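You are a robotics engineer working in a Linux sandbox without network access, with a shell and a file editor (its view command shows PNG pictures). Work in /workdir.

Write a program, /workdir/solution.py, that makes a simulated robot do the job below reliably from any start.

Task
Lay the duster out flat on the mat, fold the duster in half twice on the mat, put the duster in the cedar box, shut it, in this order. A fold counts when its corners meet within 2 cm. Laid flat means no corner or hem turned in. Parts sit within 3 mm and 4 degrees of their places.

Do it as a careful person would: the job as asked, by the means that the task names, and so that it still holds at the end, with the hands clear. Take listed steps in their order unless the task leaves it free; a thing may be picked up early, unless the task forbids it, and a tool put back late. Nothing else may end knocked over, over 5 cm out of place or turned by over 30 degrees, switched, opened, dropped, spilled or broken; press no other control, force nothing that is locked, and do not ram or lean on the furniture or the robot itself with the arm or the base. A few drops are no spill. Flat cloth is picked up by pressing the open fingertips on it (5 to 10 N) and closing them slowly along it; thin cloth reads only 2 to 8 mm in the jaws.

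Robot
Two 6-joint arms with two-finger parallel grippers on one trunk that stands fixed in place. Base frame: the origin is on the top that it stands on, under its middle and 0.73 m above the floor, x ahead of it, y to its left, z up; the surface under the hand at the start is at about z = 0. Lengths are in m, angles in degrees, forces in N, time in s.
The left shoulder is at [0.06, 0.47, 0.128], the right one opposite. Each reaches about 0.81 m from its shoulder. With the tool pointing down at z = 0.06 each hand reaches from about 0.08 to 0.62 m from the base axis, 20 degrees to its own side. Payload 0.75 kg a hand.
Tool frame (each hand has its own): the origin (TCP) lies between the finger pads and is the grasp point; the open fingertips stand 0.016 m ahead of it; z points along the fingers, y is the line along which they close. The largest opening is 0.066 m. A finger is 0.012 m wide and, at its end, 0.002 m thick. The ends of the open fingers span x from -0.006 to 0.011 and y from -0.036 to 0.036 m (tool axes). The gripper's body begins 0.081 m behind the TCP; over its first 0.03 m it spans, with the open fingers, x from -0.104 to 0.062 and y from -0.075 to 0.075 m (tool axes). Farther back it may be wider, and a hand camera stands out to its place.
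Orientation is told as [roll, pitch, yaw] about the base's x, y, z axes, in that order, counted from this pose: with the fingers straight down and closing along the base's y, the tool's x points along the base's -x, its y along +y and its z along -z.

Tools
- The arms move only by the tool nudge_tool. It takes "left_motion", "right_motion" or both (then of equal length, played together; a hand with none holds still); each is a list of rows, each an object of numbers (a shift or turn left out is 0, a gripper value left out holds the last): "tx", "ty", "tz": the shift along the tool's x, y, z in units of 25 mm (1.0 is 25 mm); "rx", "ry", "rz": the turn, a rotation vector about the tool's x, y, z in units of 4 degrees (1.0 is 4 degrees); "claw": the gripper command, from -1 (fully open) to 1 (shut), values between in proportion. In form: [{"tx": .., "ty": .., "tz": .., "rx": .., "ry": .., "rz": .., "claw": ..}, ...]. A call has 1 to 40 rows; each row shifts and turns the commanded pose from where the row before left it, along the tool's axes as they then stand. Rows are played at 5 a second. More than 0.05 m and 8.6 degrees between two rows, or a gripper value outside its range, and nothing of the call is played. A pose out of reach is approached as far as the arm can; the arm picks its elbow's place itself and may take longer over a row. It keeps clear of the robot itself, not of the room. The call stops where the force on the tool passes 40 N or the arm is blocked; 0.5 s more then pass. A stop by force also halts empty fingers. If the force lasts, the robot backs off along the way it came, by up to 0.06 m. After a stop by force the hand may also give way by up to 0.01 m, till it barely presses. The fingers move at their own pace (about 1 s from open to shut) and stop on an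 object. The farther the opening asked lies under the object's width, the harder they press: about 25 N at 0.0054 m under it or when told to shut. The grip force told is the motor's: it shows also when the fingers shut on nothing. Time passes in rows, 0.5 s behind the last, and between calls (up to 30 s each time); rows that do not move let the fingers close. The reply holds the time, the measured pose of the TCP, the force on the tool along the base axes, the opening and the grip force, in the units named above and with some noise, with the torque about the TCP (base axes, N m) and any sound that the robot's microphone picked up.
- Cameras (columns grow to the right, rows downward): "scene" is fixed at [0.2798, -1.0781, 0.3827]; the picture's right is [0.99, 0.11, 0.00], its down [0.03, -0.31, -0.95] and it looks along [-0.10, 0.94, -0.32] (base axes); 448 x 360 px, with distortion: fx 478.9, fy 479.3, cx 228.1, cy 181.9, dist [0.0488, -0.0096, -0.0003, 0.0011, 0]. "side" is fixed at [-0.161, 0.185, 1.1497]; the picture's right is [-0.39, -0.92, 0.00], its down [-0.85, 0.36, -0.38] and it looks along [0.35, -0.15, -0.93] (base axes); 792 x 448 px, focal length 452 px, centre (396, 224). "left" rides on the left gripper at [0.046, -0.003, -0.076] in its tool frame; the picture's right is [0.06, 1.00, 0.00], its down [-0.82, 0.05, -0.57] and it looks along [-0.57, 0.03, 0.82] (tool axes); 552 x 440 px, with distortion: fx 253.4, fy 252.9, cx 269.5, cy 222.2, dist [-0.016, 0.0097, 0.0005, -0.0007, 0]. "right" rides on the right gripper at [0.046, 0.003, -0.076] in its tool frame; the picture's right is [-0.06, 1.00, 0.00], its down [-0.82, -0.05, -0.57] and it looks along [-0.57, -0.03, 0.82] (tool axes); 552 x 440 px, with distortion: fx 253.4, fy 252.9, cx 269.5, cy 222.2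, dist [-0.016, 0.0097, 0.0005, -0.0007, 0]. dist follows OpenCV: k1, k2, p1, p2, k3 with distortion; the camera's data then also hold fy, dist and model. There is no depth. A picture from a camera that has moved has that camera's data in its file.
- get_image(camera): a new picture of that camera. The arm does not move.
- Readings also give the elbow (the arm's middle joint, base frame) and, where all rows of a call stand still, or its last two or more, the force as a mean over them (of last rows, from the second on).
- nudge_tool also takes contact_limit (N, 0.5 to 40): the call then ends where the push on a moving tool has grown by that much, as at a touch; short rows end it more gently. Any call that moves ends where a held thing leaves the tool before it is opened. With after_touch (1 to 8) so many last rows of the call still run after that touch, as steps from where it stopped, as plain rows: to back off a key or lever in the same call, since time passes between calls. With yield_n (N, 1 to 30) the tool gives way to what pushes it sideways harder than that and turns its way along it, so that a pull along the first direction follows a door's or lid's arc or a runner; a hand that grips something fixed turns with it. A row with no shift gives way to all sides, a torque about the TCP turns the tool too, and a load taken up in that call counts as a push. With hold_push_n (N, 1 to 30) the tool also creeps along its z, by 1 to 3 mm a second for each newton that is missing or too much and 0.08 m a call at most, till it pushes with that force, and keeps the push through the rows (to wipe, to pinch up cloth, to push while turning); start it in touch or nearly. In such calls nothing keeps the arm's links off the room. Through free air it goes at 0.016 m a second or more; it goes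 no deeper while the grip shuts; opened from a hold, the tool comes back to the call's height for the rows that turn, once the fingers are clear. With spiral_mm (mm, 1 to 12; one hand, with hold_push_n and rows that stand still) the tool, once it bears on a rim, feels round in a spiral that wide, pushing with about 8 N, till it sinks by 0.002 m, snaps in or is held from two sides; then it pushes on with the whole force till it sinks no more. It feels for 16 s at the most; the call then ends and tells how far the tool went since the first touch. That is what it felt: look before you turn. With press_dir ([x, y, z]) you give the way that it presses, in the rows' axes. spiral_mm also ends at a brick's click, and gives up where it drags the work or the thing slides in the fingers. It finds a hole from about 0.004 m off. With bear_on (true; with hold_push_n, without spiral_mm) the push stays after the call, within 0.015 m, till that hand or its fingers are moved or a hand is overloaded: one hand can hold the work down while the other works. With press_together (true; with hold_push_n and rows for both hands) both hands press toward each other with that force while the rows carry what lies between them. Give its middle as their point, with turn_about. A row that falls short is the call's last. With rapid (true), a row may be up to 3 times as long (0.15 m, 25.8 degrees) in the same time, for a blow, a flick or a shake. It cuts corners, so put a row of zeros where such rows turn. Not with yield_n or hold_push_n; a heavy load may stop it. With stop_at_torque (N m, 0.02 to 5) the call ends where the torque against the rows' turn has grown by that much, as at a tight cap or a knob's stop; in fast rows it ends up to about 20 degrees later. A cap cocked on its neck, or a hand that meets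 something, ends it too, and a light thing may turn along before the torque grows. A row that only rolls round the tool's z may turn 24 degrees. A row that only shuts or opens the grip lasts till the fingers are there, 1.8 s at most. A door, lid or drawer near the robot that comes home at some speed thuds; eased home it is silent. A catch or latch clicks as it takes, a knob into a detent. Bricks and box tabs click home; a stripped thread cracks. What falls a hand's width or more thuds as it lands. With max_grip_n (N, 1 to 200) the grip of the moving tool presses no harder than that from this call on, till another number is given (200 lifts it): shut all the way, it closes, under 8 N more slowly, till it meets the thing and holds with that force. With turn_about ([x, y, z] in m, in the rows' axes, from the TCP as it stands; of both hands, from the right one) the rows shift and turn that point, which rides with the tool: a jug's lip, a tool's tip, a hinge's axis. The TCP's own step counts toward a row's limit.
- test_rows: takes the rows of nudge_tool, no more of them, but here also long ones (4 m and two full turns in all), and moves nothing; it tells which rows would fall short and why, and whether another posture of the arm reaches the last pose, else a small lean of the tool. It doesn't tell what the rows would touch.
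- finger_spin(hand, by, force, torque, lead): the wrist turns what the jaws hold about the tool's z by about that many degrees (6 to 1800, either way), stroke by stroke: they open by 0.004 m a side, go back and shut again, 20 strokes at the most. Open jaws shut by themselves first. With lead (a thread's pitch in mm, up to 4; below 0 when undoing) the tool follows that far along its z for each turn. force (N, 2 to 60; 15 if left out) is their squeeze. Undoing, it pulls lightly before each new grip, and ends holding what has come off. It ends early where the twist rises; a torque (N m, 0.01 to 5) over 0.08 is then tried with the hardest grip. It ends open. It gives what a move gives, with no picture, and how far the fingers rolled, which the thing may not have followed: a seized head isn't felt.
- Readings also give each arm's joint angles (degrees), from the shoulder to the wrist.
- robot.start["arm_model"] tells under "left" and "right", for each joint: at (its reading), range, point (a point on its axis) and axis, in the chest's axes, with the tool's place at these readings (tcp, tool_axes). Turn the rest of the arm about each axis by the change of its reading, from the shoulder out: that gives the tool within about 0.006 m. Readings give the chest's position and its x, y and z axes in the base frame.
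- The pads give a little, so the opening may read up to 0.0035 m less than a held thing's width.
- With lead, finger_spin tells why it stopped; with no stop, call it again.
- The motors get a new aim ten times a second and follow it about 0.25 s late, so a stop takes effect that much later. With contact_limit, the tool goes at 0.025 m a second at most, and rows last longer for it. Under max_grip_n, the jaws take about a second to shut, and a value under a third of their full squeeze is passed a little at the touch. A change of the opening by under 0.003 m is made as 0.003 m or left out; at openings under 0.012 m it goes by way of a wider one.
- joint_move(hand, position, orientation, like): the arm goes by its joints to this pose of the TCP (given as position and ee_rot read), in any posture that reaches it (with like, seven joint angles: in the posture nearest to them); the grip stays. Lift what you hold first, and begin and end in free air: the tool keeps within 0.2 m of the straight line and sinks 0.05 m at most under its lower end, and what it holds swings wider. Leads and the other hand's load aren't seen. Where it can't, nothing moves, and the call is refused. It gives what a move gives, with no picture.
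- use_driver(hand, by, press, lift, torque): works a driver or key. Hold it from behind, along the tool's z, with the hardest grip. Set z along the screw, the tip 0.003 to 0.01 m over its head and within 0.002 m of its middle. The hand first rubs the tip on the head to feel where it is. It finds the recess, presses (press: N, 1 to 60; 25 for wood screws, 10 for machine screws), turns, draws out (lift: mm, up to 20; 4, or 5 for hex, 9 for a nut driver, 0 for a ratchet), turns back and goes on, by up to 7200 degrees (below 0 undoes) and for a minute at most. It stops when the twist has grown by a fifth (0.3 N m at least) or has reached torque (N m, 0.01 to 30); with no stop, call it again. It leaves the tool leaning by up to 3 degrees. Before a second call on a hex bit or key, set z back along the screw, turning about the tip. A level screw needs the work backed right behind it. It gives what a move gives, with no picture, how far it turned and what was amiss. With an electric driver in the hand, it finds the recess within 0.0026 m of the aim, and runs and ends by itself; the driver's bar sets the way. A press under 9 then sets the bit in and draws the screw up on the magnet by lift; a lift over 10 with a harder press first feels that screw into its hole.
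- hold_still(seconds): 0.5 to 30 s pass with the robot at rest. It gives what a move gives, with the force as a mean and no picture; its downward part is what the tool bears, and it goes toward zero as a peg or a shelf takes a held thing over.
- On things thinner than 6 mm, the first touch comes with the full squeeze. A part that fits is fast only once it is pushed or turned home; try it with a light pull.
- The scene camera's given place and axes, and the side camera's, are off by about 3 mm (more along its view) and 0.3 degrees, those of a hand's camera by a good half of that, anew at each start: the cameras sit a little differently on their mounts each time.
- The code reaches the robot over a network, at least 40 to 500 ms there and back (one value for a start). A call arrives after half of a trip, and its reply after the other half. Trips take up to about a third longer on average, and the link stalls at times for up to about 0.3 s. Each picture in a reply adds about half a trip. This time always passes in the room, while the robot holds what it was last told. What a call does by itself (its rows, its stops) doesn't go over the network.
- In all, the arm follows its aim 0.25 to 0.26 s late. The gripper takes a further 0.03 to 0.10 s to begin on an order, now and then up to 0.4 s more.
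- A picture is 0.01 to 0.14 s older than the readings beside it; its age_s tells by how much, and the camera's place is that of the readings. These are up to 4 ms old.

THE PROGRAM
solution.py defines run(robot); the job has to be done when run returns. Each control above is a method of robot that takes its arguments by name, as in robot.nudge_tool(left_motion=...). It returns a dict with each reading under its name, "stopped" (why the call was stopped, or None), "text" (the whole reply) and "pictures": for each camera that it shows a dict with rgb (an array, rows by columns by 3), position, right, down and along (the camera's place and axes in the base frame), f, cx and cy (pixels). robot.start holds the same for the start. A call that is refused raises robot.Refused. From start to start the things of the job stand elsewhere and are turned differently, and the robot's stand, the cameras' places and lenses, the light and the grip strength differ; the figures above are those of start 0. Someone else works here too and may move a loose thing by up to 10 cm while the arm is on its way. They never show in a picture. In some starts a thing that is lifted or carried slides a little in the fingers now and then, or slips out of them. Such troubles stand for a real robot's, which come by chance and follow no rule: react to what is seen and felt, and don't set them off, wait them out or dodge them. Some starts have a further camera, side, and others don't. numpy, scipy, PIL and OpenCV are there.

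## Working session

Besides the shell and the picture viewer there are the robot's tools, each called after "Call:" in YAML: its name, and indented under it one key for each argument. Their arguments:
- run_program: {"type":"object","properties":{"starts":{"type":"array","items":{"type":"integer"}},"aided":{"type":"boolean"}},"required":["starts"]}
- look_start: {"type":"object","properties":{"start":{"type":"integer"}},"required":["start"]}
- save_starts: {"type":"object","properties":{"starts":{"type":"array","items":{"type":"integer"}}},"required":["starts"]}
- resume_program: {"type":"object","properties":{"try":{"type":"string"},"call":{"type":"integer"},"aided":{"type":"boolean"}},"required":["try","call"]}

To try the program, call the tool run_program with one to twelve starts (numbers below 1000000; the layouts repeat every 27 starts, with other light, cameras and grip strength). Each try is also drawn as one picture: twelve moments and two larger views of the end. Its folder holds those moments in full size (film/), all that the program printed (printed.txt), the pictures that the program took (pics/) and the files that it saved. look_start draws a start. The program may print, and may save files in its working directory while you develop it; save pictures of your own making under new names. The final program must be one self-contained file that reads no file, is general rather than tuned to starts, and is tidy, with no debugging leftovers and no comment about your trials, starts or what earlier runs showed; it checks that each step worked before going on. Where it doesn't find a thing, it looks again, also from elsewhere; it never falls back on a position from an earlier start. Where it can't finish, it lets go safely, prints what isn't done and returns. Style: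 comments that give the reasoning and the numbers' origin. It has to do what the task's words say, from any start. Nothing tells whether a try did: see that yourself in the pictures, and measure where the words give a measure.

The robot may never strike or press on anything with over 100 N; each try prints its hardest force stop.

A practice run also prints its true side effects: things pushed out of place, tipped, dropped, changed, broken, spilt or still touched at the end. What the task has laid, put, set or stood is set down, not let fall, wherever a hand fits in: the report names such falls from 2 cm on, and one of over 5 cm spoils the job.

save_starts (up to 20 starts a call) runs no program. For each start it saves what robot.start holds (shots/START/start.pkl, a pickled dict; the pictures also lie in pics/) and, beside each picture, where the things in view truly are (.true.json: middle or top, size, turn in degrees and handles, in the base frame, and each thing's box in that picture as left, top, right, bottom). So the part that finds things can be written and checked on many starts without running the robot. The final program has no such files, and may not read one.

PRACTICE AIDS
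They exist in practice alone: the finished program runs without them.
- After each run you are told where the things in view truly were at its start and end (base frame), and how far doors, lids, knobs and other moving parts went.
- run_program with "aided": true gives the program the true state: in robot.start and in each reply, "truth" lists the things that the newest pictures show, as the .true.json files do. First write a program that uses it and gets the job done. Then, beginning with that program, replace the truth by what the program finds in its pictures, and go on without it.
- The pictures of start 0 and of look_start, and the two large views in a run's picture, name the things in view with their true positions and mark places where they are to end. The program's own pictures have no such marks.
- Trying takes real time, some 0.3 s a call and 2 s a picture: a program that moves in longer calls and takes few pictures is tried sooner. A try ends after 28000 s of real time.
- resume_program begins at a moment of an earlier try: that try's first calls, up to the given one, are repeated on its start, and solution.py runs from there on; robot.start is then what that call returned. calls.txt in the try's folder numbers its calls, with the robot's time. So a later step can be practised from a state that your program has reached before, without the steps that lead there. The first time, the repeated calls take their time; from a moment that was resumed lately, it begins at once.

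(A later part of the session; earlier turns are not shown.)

View /workdir/tmp/a.png

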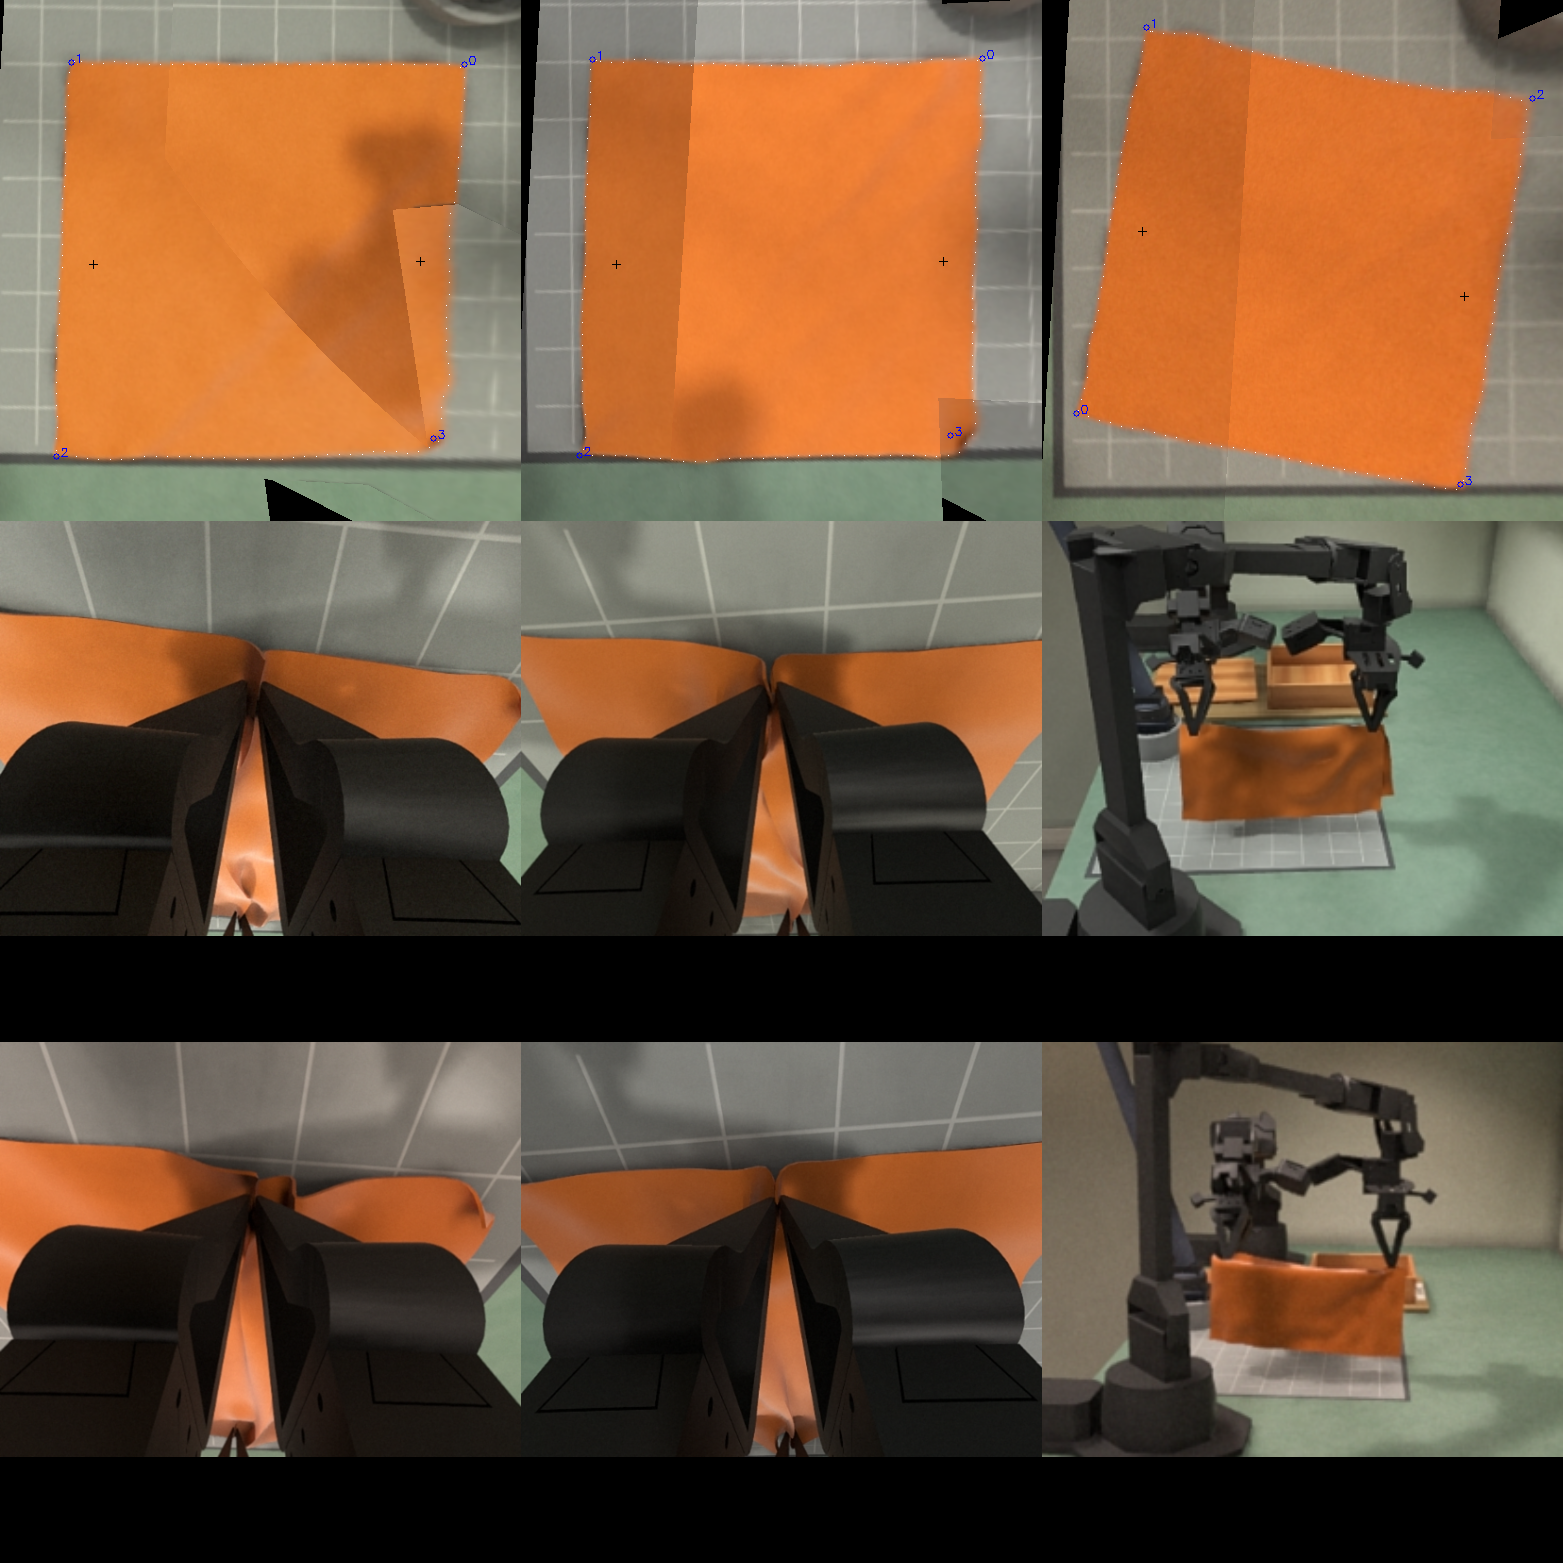

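```bash
cd /workdir && for r in 017 018 019 020 021 022 023 024 025 026 027; do echo "=== $r"; awk '/^def run/{s=""} {s=s"\n"$0} END{print s}' runs/${r}_start0/solution.py | grep -vE "^$|^def run|reboot" | cut -c1-210 | head -14; grep -hE "^GAPS|^CLOSE" runs/${r}_start0/log.txt | cut -c1-150; done 2>&1 | head -150
```

```text
=== 017
    rig.look(R); c=spy.corners()
    pL=c[3][:2]+0.032*heading(-135); pR=c[0][:2]+0.032*heading(135)
    RL=attitude(-135+180,0); RR=attitude(135-180)
    pinch(rig,{L:(pL,RL),R:(pR,RR)},w=0.046)
    if not lift(rig,[L,R],0.03): return
    y=-0.12; h=(pL[1]-pR[1])/2-0.002
    def both(x,z,y=y): return {L:tilted(L,vec(x,y+h,z),RL),R:tilted(R,vec(x,y-h,z),RR)}
    path(rig,[both(0.33,0.12),both(0.36,0.27)],speed=0.15); shot(spy)
    path(rig,[both(0.36,0.255),both(0.29,0.21),both(0.21,0.135)],speed=0.2); shot(spy)
    c=spy.corners(); xe=(c[1][0]+c[2][0])/2-0.022; ye=(c[1][1]+c[2][1])/2
    path(rig,[both(xe-0.10,0.10,ye),both(xe-0.06,0.06,ye)],speed=0.1); shot(spy); rig.look(L); rig.look(R)
    c=spy.corners(); xe=(c[1][0]+c[2][0])/2-0.022; ye=(c[1][1]+c[2][1])/2
    path(rig,[both(xe-0.01,0.02,ye),both(xe,0.01,ye)],speed=0.08); shot(spy)
    spread(rig,[L,R],0.046)
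=== 018
    rig.look(R); c=spy.corners()
    pL=c[3][:2]+[-0.002,-0.026]; pR=c[0][:2]+[-0.006,0.026]
    pinch(rig,{L:(pL,attitude(0,8)),R:(pR,attitude(0))},w=0.044); rig.look(L); rig.look(R)
    if not lift(rig,[L,R],0.02): return
    def both(x,z,lean): return {L:tilted(L,vec(x,pL[1],z),attitude(0,lean)),R:tilted(R,vec(x,pR[1],z),attitude(0,lean))}
    path(rig,[both(0.39,0.07,15),both(0.41,0.13,25)],speed=0.1); shot(spy)
    c=spy.corners(); xe=(c[1][0]+c[2][0])/2
    path(rig,[both(xe+0.14,0.15,40),both(xe+0.07,0.09,45)],speed=0.1); shot(spy)
    path(rig,[both(xe+0.02,0.04,45),both(xe,0.02,45)],speed=0.08); shot(spy); rig.look(L); rig.look(R)
    rig.jaws([L,R],0.044,5); shot(spy)
    path(rig,[both(xe-0.02,0.03,45),both(xe,0.1,20)],speed=0.08)
    overview(spy,rig)
=== 019
    rig.look(R); c=spy.corners()
    pL=c[3][:2]+[-0.002,-0.026]; pR=c[0][:2]+[-0.006,0.026]
    pinch(rig,{L:(pL,attitude(0,8)),R:(pR,attitude(0))},w=0.044); rig.look(L); rig.look(R)
    if not lift(rig,[L,R],0.02): return
    def both(x,z,lean): return {L:tilted(L,vec(x,pL[1],z),attitude(0,lean)),R:tilted(R,vec(x,pR[1],z),attitude(0,lean))}
    path(rig,[both(0.39,0.07,15),both(0.41,0.13,25)],speed=0.1); shot(spy)
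    c=spy.corners(); xe=(c[1][0]+c[2][0])/2
    path(rig,[both(xe+0.14,0.15,40),both(xe+0.07,0.09,45)],speed=0.1); shot(spy)
    path(rig,[both(xe+0.02,0.04,45),both(xe,0.02,45)],speed=0.08); shot(spy); rig.look(L); rig.look(R)
    rig.jaws([L,R],0.044,5); shot(spy)
    path(rig,[both(xe-0.02,0.03,45),both(xe,0.1,20)],speed=0.08)
    overview(spy,rig)
=== 020
    shot(spy); c=spy.corners(); pL=L.tip; pR=R.tip
    def both(x,z,lean): return {L:tilted(L,vec(x,-0.028,z),attitude(0,lean)),R:tilted(R,vec(x,-0.246,z),attitude(0,lean))}
    xe=(c[1][0]+c[2][0])/2
    path(rig,[both(0.345,0.04,8),both(0.30,0.09,8)],speed=0.1); shot(spy)
    path(rig,[both(0.24,0.12,10)],speed=0.1); shot(spy)
    path(rig,[both(xe+0.08,0.08,15)],speed=0.1); shot(spy)
    path(rig,[both(xe+0.04,0.04,15)],speed=0.08); shot(spy)
    rig.jaws([L,R],0.044,5); shot(spy)
    path(rig,[both(xe+0.02,0.05,10),both(xe+0.03,0.1,0)],speed=0.08)
    overview(spy,rig)
=== 021
    def both(x,z,lean): return {L:tilted(L,vec(x,-0.028,z+0.004),attitude(0,lean)),R:tilted(R,vec(x,-0.246,z),attitude(0,lean))}
    xe=0.098
    path(rig,[both(0.345,0.04,8),both(0.30,0.07,8),both(0.24,0.08,15)],speed=0.1); shot(spy)
    path(rig,[both(xe+0.08,0.055,20)],speed=0.1); shot(spy)
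    path(rig,[both(xe+0.03,0.022,20)],speed=0.08); shot(spy)
    rig.jaws([L,R],0.02,4); shot(spy)
    path(rig,[both(xe+0.012,0.025,10)],speed=0.08); shot(spy)
    path(rig,[both(xe+0.02,0.1,0)],speed=0.08)
    overview(spy,rig)
=== 022
    first=True
    for yaw in (0,180):
     for x,y in [(0.11,0.0),(0.11,-0.04),(0.11,-0.08),(0.14,-0.04),(0.14,-0.08)]:
      for roll in (-20,0,20):
        out=''
        for lean in (0,15,25,35,45,55):
            Rm=spin('y',-lean)@spin('x',-roll)@attitude(yaw)
            t=test(spy,L,[TP(0.25,0.05,0.12,-90),tip_pose(vec(0.24,y,0.06),Rm),tip_pose(vec(x,y,0.025),Rm)])
            if first or (lean==55 and roll==0 and y==0): log(t); first=False
            out+='i' if t=='ik' else 'x' if 'meet' in t else 's' if 'short' in t and 'none' not in t.lower() else '.'
        log('L',yaw,x,y,roll,out)
    for x,y in [(0.11,-0.24),(0.11,-0.30)]:
      for roll in (0,20):
        out=''
=== 023
    shot(spy); c=spy.corners()
    pL=c[2][:2]+[0.011,-0.028]; pR=c[1][:2]+[0.011,0.028]
    press(rig,{L:(pL,attitude(0,20)),R:(pR,attitude(0,20))},0.044); close(rig,[L,R],0.044); rig.look(L); rig.look(R)
    def both(x,z,lean): return {L:tilted(L,vec(x,pL[1],z+0.004),attitude(0,lean)),R:tilted(R,vec(x,pR[1],z),attitude(0,lean))}
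    xe=(c[0][0]+c[3][0])/2
    path(rig,[both(0.115,0.04,15),both(0.16,0.08,0),both(0.22,0.10,-15)],speed=0.1); shot(spy)
    path(rig,[both(xe-0.08,0.07,-30),both(xe-0.035,0.03,-35)],speed=0.08); shot(spy)
    rig.jaws([L,R],0.044,5); shot(spy)
    path(rig,[both(xe-0.012,0.04,-30)],speed=0.08); shot(spy)
    path(rig,[both(xe-0.03,0.1,0)],speed=0.08)
    overview(spy,rig)
CLOSE [(array([103.4, -25. ,  21.3]), np.float64(1.92), 0.0, np.float64(0.6)), (array([  99.7, -241.3,    2.9]), np.float64(3.25), 0.0029, np.float64(
=== 024
    shot(spy); c=spy.corners()
    pL=c[2][:2]+[0.011,-0.028]; pR=c[1][:2]+[0.011,0.028]
    press(rig,{L:(pL,attitude(0,12)),R:(pR,attitude(0,12))},0.044); close(rig,[L,R],0.044); rig.look(L); rig.look(R)
    def both(x,z,lean): return {L:tilted(L,vec(x,pL[1],z+0.004),attitude(0,lean)),R:tilted(R,vec(x,pR[1],z),attitude(0,lean))}
    xe=(c[0][0]+c[3][0])/2
    path(rig,[both(0.12,0.04,10),both(0.16,0.08,0),both(0.22,0.10,-15)],speed=0.1); shot(spy)
    path(rig,[both(xe-0.08,0.07,-30),both(xe-0.035,0.03,-35)],speed=0.08); shot(spy)
    rig.jaws([L,R],0.044,5); shot(spy)
    path(rig,[both(xe-0.012,0.04,-30)],speed=0.08); shot(spy)
    path(rig,[both(xe-0.03,0.1,0)],speed=0.08)
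    overview(spy,rig)
CLOSE [([100.9, -34.2, 5.8], 0.34, 0.0), ([98.1, -230.5, 3.6], -0.32, 0.0023)]
=== 025
    shot(spy); c=spy.corners()
    pL=c[2][:2]+[0.011,-0.028]; pR=c[1][:2]+[0.011,0.028]
    press(rig,{L:(pL,attitude(0,12)),R:(pR,attitude(0,12))},0.044); close(rig,{L:vec(0,-1),R:vec(0,1)},0.044); pL=L.tip; pR=R.tip; assert min(L.width,R.width)>0.001; rig.look(L); rig.look(R)
    def both(x,z,lean): return {L:tilted(L,vec(x,pL[1],z+0.004),attitude(0,lean)),R:tilted(R,vec(x,pR[1],z),attitude(0,lean))}
    xe=(c[0][0]+c[3][0])/2
    path(rig,[both(0.12,0.04,10),both(0.16,0.08,0),both(0.22,0.10,-15)],speed=0.1); shot(spy)
    path(rig,[both(xe-0.08,0.07,-30),both(xe-0.035,0.03,-35)],speed=0.08); shot(spy)
    rig.jaws([L,R],0.044,5); shot(spy)
    path(rig,[both(xe-0.012,0.04,-30)],speed=0.08); shot(spy)
    path(rig,[both(xe-0.03,0.1,0)],speed=0.08)
    overview(spy,rig)
CLOSE [([103.3, -47.3, 4.3], 6.76, 0.0026, -0.1), ([99.2, -221.3, 1.4], 10.01, 0.0026, 0.3)]
=== 026
    shot(spy); c=spy.corners()
    pL=(c[2][:2]+c[3][:2])/2+[0,-0.02]; pR=(c[1][:2]+c[0][:2])/2+[0,0.02]
    press(rig,{L:(pL,attitude(-90,0)),R:(pR,attitude(90,0))},0.044); close(rig,{L:vec(0,0),R:vec(0,0)},0.044); assert min(L.width,R.width)>0.001; shot(spy)
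    def both(x,z): return {L:tilted(L,vec(x,pL[1],z+0.002),attitude(-90,0)),R:tilted(R,vec(x,pR[1],z),attitude(90,0))}
    path(rig,[both(0.21,0.06),both(0.13,0.155)],speed=0.1); shot(spy)
    path(rig,[both(0.16,0.115),both(0.20,0.095)],speed=0.12); shot(spy)
    path(rig,[both(0.25,0.06),both(0.30,0.012)],speed=0.12); shot(spy)
    rig.jaws([L,R],0.03,4); shot(spy)
    path(rig,[both(0.305,0.06)],speed=0.08); shot(spy)
    overview(spy,rig); gaps(spy)
CLOSE [([224.5, -22.6, 2.8], 7.26, 0.0026, 0.1), ([225.2, -249.4, 0.8], 11.18, 0.0023, -0.3)]
GAPS 0-1 [12.0, -6.0, -3.0] 3-2 [8.0, -4.0, -9.0] 0-3 [-0.0, -273.0, -1.0] 1-2 [-4.0, -271.0, -7.0] top 0.018
=== 027
    shot(spy); c=spy.corners()
    p=vec(c[:,0].mean()+0.062,c[:,1].mean())
    press(rig,{R:(p,attitude(0,0))},0.05); close(rig,{R:vec(0,0)},0.05); assert R.width>0.001; shot(spy); shot(spy,'left')
    def one(y,z): return {R:tilted(R,vec(p[0],y,z),attitude(0,0))}
    path(rig,[one(p[1],0.05)],speed=0.1); shot(spy)
    path(rig,[one(p[1]-0.01,0.07),one(p[1]-0.09,0.16)],speed=0.1); shot(spy)
    path(rig,[one(p[1]-0.06,0.115),one(p[1]-0.02,0.095)],speed=0.12); shot(spy)
    path(rig,[one(p[1]+0.03,0.06),one(p[1]+0.09,0.012)],speed=0.12); shot(spy)
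    rig.jaws([R],0.035,4); shot(spy)
    path(rig,[one(p[1]+0.095,0.06)],speed=0.08); shot(spy)
    overview(spy,rig); gaps(spy)
CLOSE [([245.0, -131.5, 0.9], 10.47, 0.0026, 0.7)]
GAPS 0-1 [-6.0, -3.0, -6.0] 3-2 [31.0, -47.0, -5.0] 0-3 [-10.0, -5.0, 1.0] 1-2 [27.0, -49.0, 2.0] top 0.029
```

```bash
cd /workdir && ls && wc -l src/* && cat src/10_base.py src/20_arm.py
```

```text
__pycache__
build.py
cal.py
calfit.py
crop.py
dev.py
devh.py
exp.py
lag.py
last.sh
mont.py
off.py
old_devh.py
old_devh2.py
outv.py
pics
prof.sh
rep.sh
runs
sheet.py
shots
show.sh
solution.py
src
start0
t1.py
t2.py
tmp
topv.py
   95 src/10_base.py
  261 src/20_arm.py
   85 src/30_view.py
  172 src/40_mat.py
  161 src/50_cloth.py
  123 src/55_box.py
  158 src/58_scout.py
  217 src/60_hands.py
   98 src/70_flat.py
   93 src/75_fold.py
   60 src/80_lid.py
  235 src/90_job.py
 1758 total
import itertools

import cv2
import numpy as np
from scipy import ndimage
from scipy.optimize import least_squares

# ---------------------------------------------------------------- geometry

UP = np.array([0.0, 0.0, 1.0])
FINGERS_DOWN = np.diag([-1.0, 1.0, -1.0])   # the tool's axes at roll = pitch = yaw = 0
TIP_AHEAD = 0.016                           # fingertips ahead of the TCP
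FULL_OPENING = 0.066


class Trouble(Exception):
    """A step cannot be carried out as planned."""


def vec(*parts):
    return np.hstack(parts).astype(float)


def norm(v):
    return float(np.linalg.norm(v))


def unit(v):
    return np.asarray(v, float) / max(norm(v), 1e-12)


def heading(degrees):
    return vec(np.cos(np.radians(degrees)), np.sin(np.radians(degrees)))


def bearing(v):
    return float(np.degrees(np.arctan2(v[1], v[0])))


def across(v):
    """The level vector a quarter turn to the left of v."""
    return vec(-v[1], v[0])


def wrap(angle, period=360.0):
    return (angle + period / 2) % period - period / 2


def rotation(rotvec):
    return cv2.Rodrigues(np.asarray(rotvec, float))[0]


def rotvec_of(R):
    axis = 0.5 * vec(R[2, 1] - R[1, 2], R[0, 2] - R[2, 0], R[1, 0] - R[0, 1])
    cosine = (np.trace(R) - 1) / 2
    if cosine < -0.99:
        return cv2.Rodrigues(np.ascontiguousarray(R))[0].ravel()
    return unit(axis) * np.arctan2(norm(axis), cosine)


def spin(axis, degrees):
    return rotation(np.eye(3)["xyz".index(axis)] * np.radians(degrees))


def pose_of(position, R):
    T = np.eye(4)
    T[:3, :3], T[:3, 3] = R, position
    return T


def inverse(T):
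    return pose_of(-T[:3, :3].T @ T[:3, 3], T[:3, :3].T)


def shifted(T, by):
    return pose_of(T[:3, 3] + by, T[:3, :3])


def between(A, B, share):
    turn = rotvec_of(A[:3, :3].T @ B[:3, :3])
    return pose_of(A[:3, 3] + share * (B[:3, 3] - A[:3, 3]), A[:3, :3] @ rotation(share * turn))


def attitude(yaw, lean=0.0):
    """Fingers down, closing across the yaw, leaning toward the yaw: both tips stay level."""
    return spin("z", yaw) @ spin("y", -lean) @ FINGERS_DOWN


def tip_pose(point, R):
    """The TCP's pose that puts the fingertips at this point."""
    return pose_of(point - TIP_AHEAD * R[:, 2], R)


def tip_of(T):
    return T[:3, 3] + TIP_AHEAD * T[:3, 2]
# ---------------------------------------------------------------- the arms

# Spread of an arm's errors: six joint offsets (rad), then the shift of its foot, the shift of
# its camera on the mount (m) and the camera's turn (rad).  The sizes are those of the data sheet:
# some millimetres and 2 to 6 degrees at the tool, mostly from the light wrist joints.
ERROR_SPREAD = vec(np.radians([0.5, 0.5, 0.5, 2.5, 2.5, 3.5]), [0.006] * 3, [0.002] * 3,
                   np.radians([0.2] * 3))


class Arm:
    """One arm: its readings, its kinematics and its calibration.

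    Poses are true ones, in the frame that the mat's grid fixes, unless they are called 'read'.
    """

    def __init__(self, name, start):
        model = start["arm_model"][name]
        chest = pose_of(start["chest position"], np.array(start["chest axes"]).T)
        self.name = name
        self.joints = [i for i, axis in enumerate(model["axis"]) if any(axis)]
        self.axes = [unit(chest[:3, :3] @ model["axis"][i]) for i in self.joints]
        self.points = [(chest @ vec(model["point"][i], 1))[:3] for i in self.joints]
        self.rest_angles = np.radians(model["at"])[self.joints]
        self.limits = np.radians(model["range"])[self.joints]
        left, _, right = np.linalg.svd(np.array(model["tool_axes"]).T)
        self.rest_pose = chest @ pose_of(model["tcp"], left @ right)
        self.shoulder = self.points[1]
        self.errors = np.zeros(len(ERROR_SPREAD))
        self.update(start)
        self.forget_command()
        self.view = self.grey = None        # its camera's last picture, and the mat's colour in it

    def update(self, reply):
        roll, pitch, yaw = reply[self.name + "_ee_rot"]
        R = spin("z", yaw) @ spin("y", pitch) @ spin("x", roll) @ FINGERS_DOWN
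        self.read_pose = pose_of(reply[self.name + "_position"], R)
        self.angles = np.radians(reply[self.name + "_joint angles"])[self.joints]
        self.width = reply[self.name + "_width"]
        self.force = vec(reply.get(self.name + "_mean force", reply[self.name + "_ft_force"]))

    def forget_command(self):
        """After a stop or a regulated push the robot goes on from where the tool is."""
        self.command, self.command_angles = self.read_pose, self.angles

    def chain(self, angles):
        """The tool's pose at these joint angles, and the Jacobian there."""
        T, axes, points = np.eye(4), [], []
        for axis, point, change in zip(self.axes, self.points, angles - self.rest_angles):
            axes.append(T[:3, :3] @ axis)
            points.append(T[:3, :3] @ point + T[:3, 3])
            R = rotation(axis * change)
            T = T @ pose_of(point - R @ point, R)
        T = T @ self.rest_pose
        return T, np.hstack([np.cross(axes, T[:3, 3] - points), axes]).T

    def pose_at(self, angles, errors=None):
        errors = self.errors if errors is None else errors
        return shifted(self.chain(angles + errors[:6])[0], errors[6:9])

    def correction(self, angles, errors=None):
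        """What turns a read pose at these joint readings into the true one."""
        return self.pose_at(angles, errors) @ inverse(self.chain(angles)[0])

    def camera_pose(self, angles, told, errors=None):
        errors = self.errors if errors is None else errors
        return self.correction(angles, errors) @ told @ pose_of(errors[9:12], rotation(errors[12:]))

    @property
    def pose(self):
        return self.correction(self.angles) @ self.read_pose

    @property
    def aim(self):
        return self.correction(self.command_angles) @ self.command

    @property
    def tip(self):
        return tip_of(self.pose)

    def solve(self, pose, near=None, margin=2.0):
        """Joint readings that truly give this pose, or None if it is out of reach."""
        goal = shifted(pose, -self.errors[6:9])
        if near is None:
            near = self.posture_toward(pose)
        angles = near + self.errors[:6]
        for _ in range(40):
            T, J = self.chain(angles)
            miss = vec(goal[:3, 3] - T[:3, 3], rotvec_of(goal[:3, :3] @ T[:3, :3].T))
            if norm(miss) < 2e-5:
                angles = angles - self.errors[:6]
                room = np.minimum(angles - self.limits[:, 0], self.limits[:, 1] - angles)
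                # A nearly straight elbow can neither feel nor hold a height.
                bent = angles[2] > np.radians(15 + margin)
                return angles if bent and room.min() > np.radians(margin) else None
            step = np.linalg.solve(J.T @ J + 1e-6 * np.eye(6), J.T @ miss)
            angles = angles + step * min(1.0, 0.4 / np.abs(step).max())
        return None

    def posture_toward(self, pose):
        """An elbow-up posture that faces this pose, as a first guess for solve."""
        facing = bearing(pose[:3, 3] - self.shoulder)
        roll = wrap(bearing(pose[:3, 1]) - 90 - facing)
        sense = np.sign(self.axes[0][2])
        return np.radians([sense * facing, 15, 90, 0, 75, -sense * roll])

    def reaches(self, pose, margin=6.0):
        return self.solve(pose, margin=margin) is not None

    def toward(self, point, R):
        """The fingertips at this point, leaning outward from R as far as the reach calls for."""
        axis = -vec(across(unit((point - self.shoulder)[:2])), 0)
        for lean in range(0, 58, 3):
            pose = tip_pose(point, rotation(axis * np.radians(lean)) @ R)
            if self.reaches(pose):
                return pose
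        raise Trouble(f"the {self.name} arm does not reach {np.round(point, 3)}")

    def rows(self, track):
        """Rows for a list of (pose, opening), and the command that they leave."""
        rows, command, angles = [], self.command, self.command_angles
        for pose, opening in track:
            if pose is not None:
                angles = self.solve(pose, angles, margin=0.5)
                if angles is None:
                    raise Trouble(f"the {self.name} arm does not reach {np.round(pose[:3, 3], 3)}")
            goal = command if pose is None else inverse(self.correction(angles)) @ pose
            step = inverse(command) @ goal
            amounts = vec(step[:3, 3] / 0.025, np.degrees(rotvec_of(step[:3, :3])) / 4)
            rows.append(dict(zip(("tx", "ty", "tz", "rx", "ry", "rz"), amounts.round(5).tolist())))
            if opening is not None:
                rows[-1]["claw"] = float(np.clip(1 - 2 * opening / FULL_OPENING, -1, 1))
            command = goal
        return rows, command, angles


class Rig:
    """Both arms and the cameras."""

    ROWS_PER_SECOND = 5
    MOST_ROWS = 40

    def __init__(self, robot):
        self.robot = robot
        self.left, self.right = Arm("left", robot.start), Arm("right", robot.start)
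        self.arms = (self.left, self.right)
        for arm in self.arms:
            self.look(arm)

    def other(self, arm):
        return self.left if arm is self.right else self.right

    def play(self, tracks, **options):
        """Plays {arm: [(pose or None, opening or None), ...]}; tells why it stopped, or None."""
        count = max(len(track) for track in tracks.values())
        tracks = {arm: track + [(None, None)] * (count - len(track)) for arm, track in tracks.items()}
        if count > self.MOST_ROWS:
            for arm, track in tracks.items():
                arm.rows(track)             # nothing moves unless all of it is within reach
        for first in range(0, count, self.MOST_ROWS):
            plans = {arm: arm.rows(track[first:first + self.MOST_ROWS]) for arm, track in tracks.items()}
            motions = {arm.name + "_motion": plan[0] for arm, plan in plans.items()}
            try:
                reply = self.robot.nudge_tool(**motions, **options)
            except self.robot.Refused as refusal:
                raise Trouble(f"a move was refused: {refusal}")
            for arm in self.arms:
                arm.update(reply)
            stopped = reply["stopped"] or ("out of reach" if "out of reach" in reply["text"] else None)
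            for arm, (_, command, angles) in plans.items():
                arm.command, arm.command_angles = command, angles
                if stopped or "hold_push_n" in options:
                    arm.forget_command()
            if stopped:
                return stopped
        return None

    def move(self, ways, speed=0.18, opening=None, **options):
        """Moves {arm: pose or list of poses} in step along straight lines, easing in and out."""
        ways = {arm: [arm.aim] + (way if isinstance(way, list) else [way]) for arm, way in ways.items()}
        times = [0.0]
        for leg in range(len(next(iter(ways.values()))) - 1):
            steps = [inverse(way[leg]) @ way[leg + 1] for way in ways.values()]
            # 38 degrees a second stays under the 8.6 degrees that a row may turn.
            times.append(times[-1] + max(1e-4, *(max(norm(step[:3, 3]) / speed,
                         np.degrees(norm(rotvec_of(step[:3, :3]))) / 38) for step in steps)))
        count = int(np.ceil(times[-1] * self.ROWS_PER_SECOND + 1.5))
        pace = np.minimum(1, np.minimum(np.arange(count) + 1, count - np.arange(count)) / 2)
        moments = np.cumsum(pace) / pace.sum() * times[-1]
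        places = np.interp(moments, times, np.arange(len(times)))
        legs = np.minimum(places.astype(int), len(times) - 2)
        tracks = {arm: [(between(way[leg], way[leg + 1], place - leg), opening)
                        for leg, place in zip(legs, places)] for arm, way in ways.items()}
        return self.play(tracks, **options)

    @staticmethod
    def ways(stages):
        """Each arm's poses in a list of {arm: pose}; an arm that a stage leaves out waits."""
        ways = {arm: [arm.aim] for stage in stages for arm in stage}
        for stage in stages:
            for arm, way in ways.items():
                way.append(stage.get(arm, way[-1]))
        return {arm: way[1:] for arm, way in ways.items()}

    def follow(self, stages, **options):
        return self.move(self.ways(stages), **options)

    def route(self, goals):
        """Stages to {arm: pose} along straight lines in the joints, which never wind a wrist up."""
        ends = {arm: arm.solve(pose) for arm, pose in goals.items()}
        if any(end is None for end in ends.values()):
            raise Trouble("a pose is out of reach")
        return [{arm: arm.pose_at(arm.command_angles + (end - arm.command_angles) * share)
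                 for arm, end in ends.items()} for share in (0.25, 0.5, 0.75)] + [goals]

    def travel(self, goals, opening=FULL_OPENING):
        """Takes empty hands through free air."""
        stopped = self.follow(self.route(goals), speed=0.24, opening=opening)
        if stopped:
            raise Trouble(f"a hand was stopped on its way: {stopped}")

    def allows(self, stages):
        """Whether the arms get through a list of {arm: pose} without meeting the robot itself."""
        try:
            motions = {arm.name + "_motion": arm.rows([(pose, None) for pose in way])[0]
                       for arm, way in self.ways(stages).items()}
            text = self.robot.test_rows(**motions)["text"]
        except (Trouble, self.robot.Refused):
            return False
        return "short" not in text

    def settle(self, goals, within=0.0015, tries=3):
        """Friction leaves the soft joints short of their aim: aims past it by what is missing."""
        for _ in range(tries):
            misses = {arm: (goal[:3, 3] - arm.pose[:3, 3], goal[:3, :3] @ arm.pose[:3, :3].T)
                      for arm, goal in goals.items()}
            tracks = {arm: [(pose_of(arm.aim[:3, 3] + shift, turn @ arm.aim[:3, :3]), None), (None, None)]
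                      for arm, (shift, turn) in misses.items()
                      if max(norm(shift), 0.2 * norm(rotvec_of(turn))) > within}
            if not tracks:
                return
            self.play(tracks)

    def sink_toward(self, arm, goal, heights):
        """Comes down over a pose in steps, and puts right on each what the last one missed.

        A joint that turns back loses some millimetres to friction, so the hand never stops sinking.
        """
        for height in heights:
            miss = goal[:3, 3] + UP * height - arm.pose[:3, 3]
            turn = goal[:3, :3] @ arm.pose[:3, :3].T
            aim = pose_of(arm.aim[:3, 3] + vec(miss[:2], min(miss[2], -0.001)), turn @ arm.aim[:3, :3])
            if self.play({arm: [(between(arm.aim, aim, 0.6), None), (aim, None)] + [(None, None)] * 3}):
                return

    def jaws(self, arms, opening, rows=2, **options):
        return self.play({arm: [(None, opening)] * rows for arm in arms}, **options)

    def look(self, arm):
        picture = self.robot.get_image(camera=arm.name)["pictures"][arm.name]
        arm.view = View(picture, arm)
        return arm.view
```

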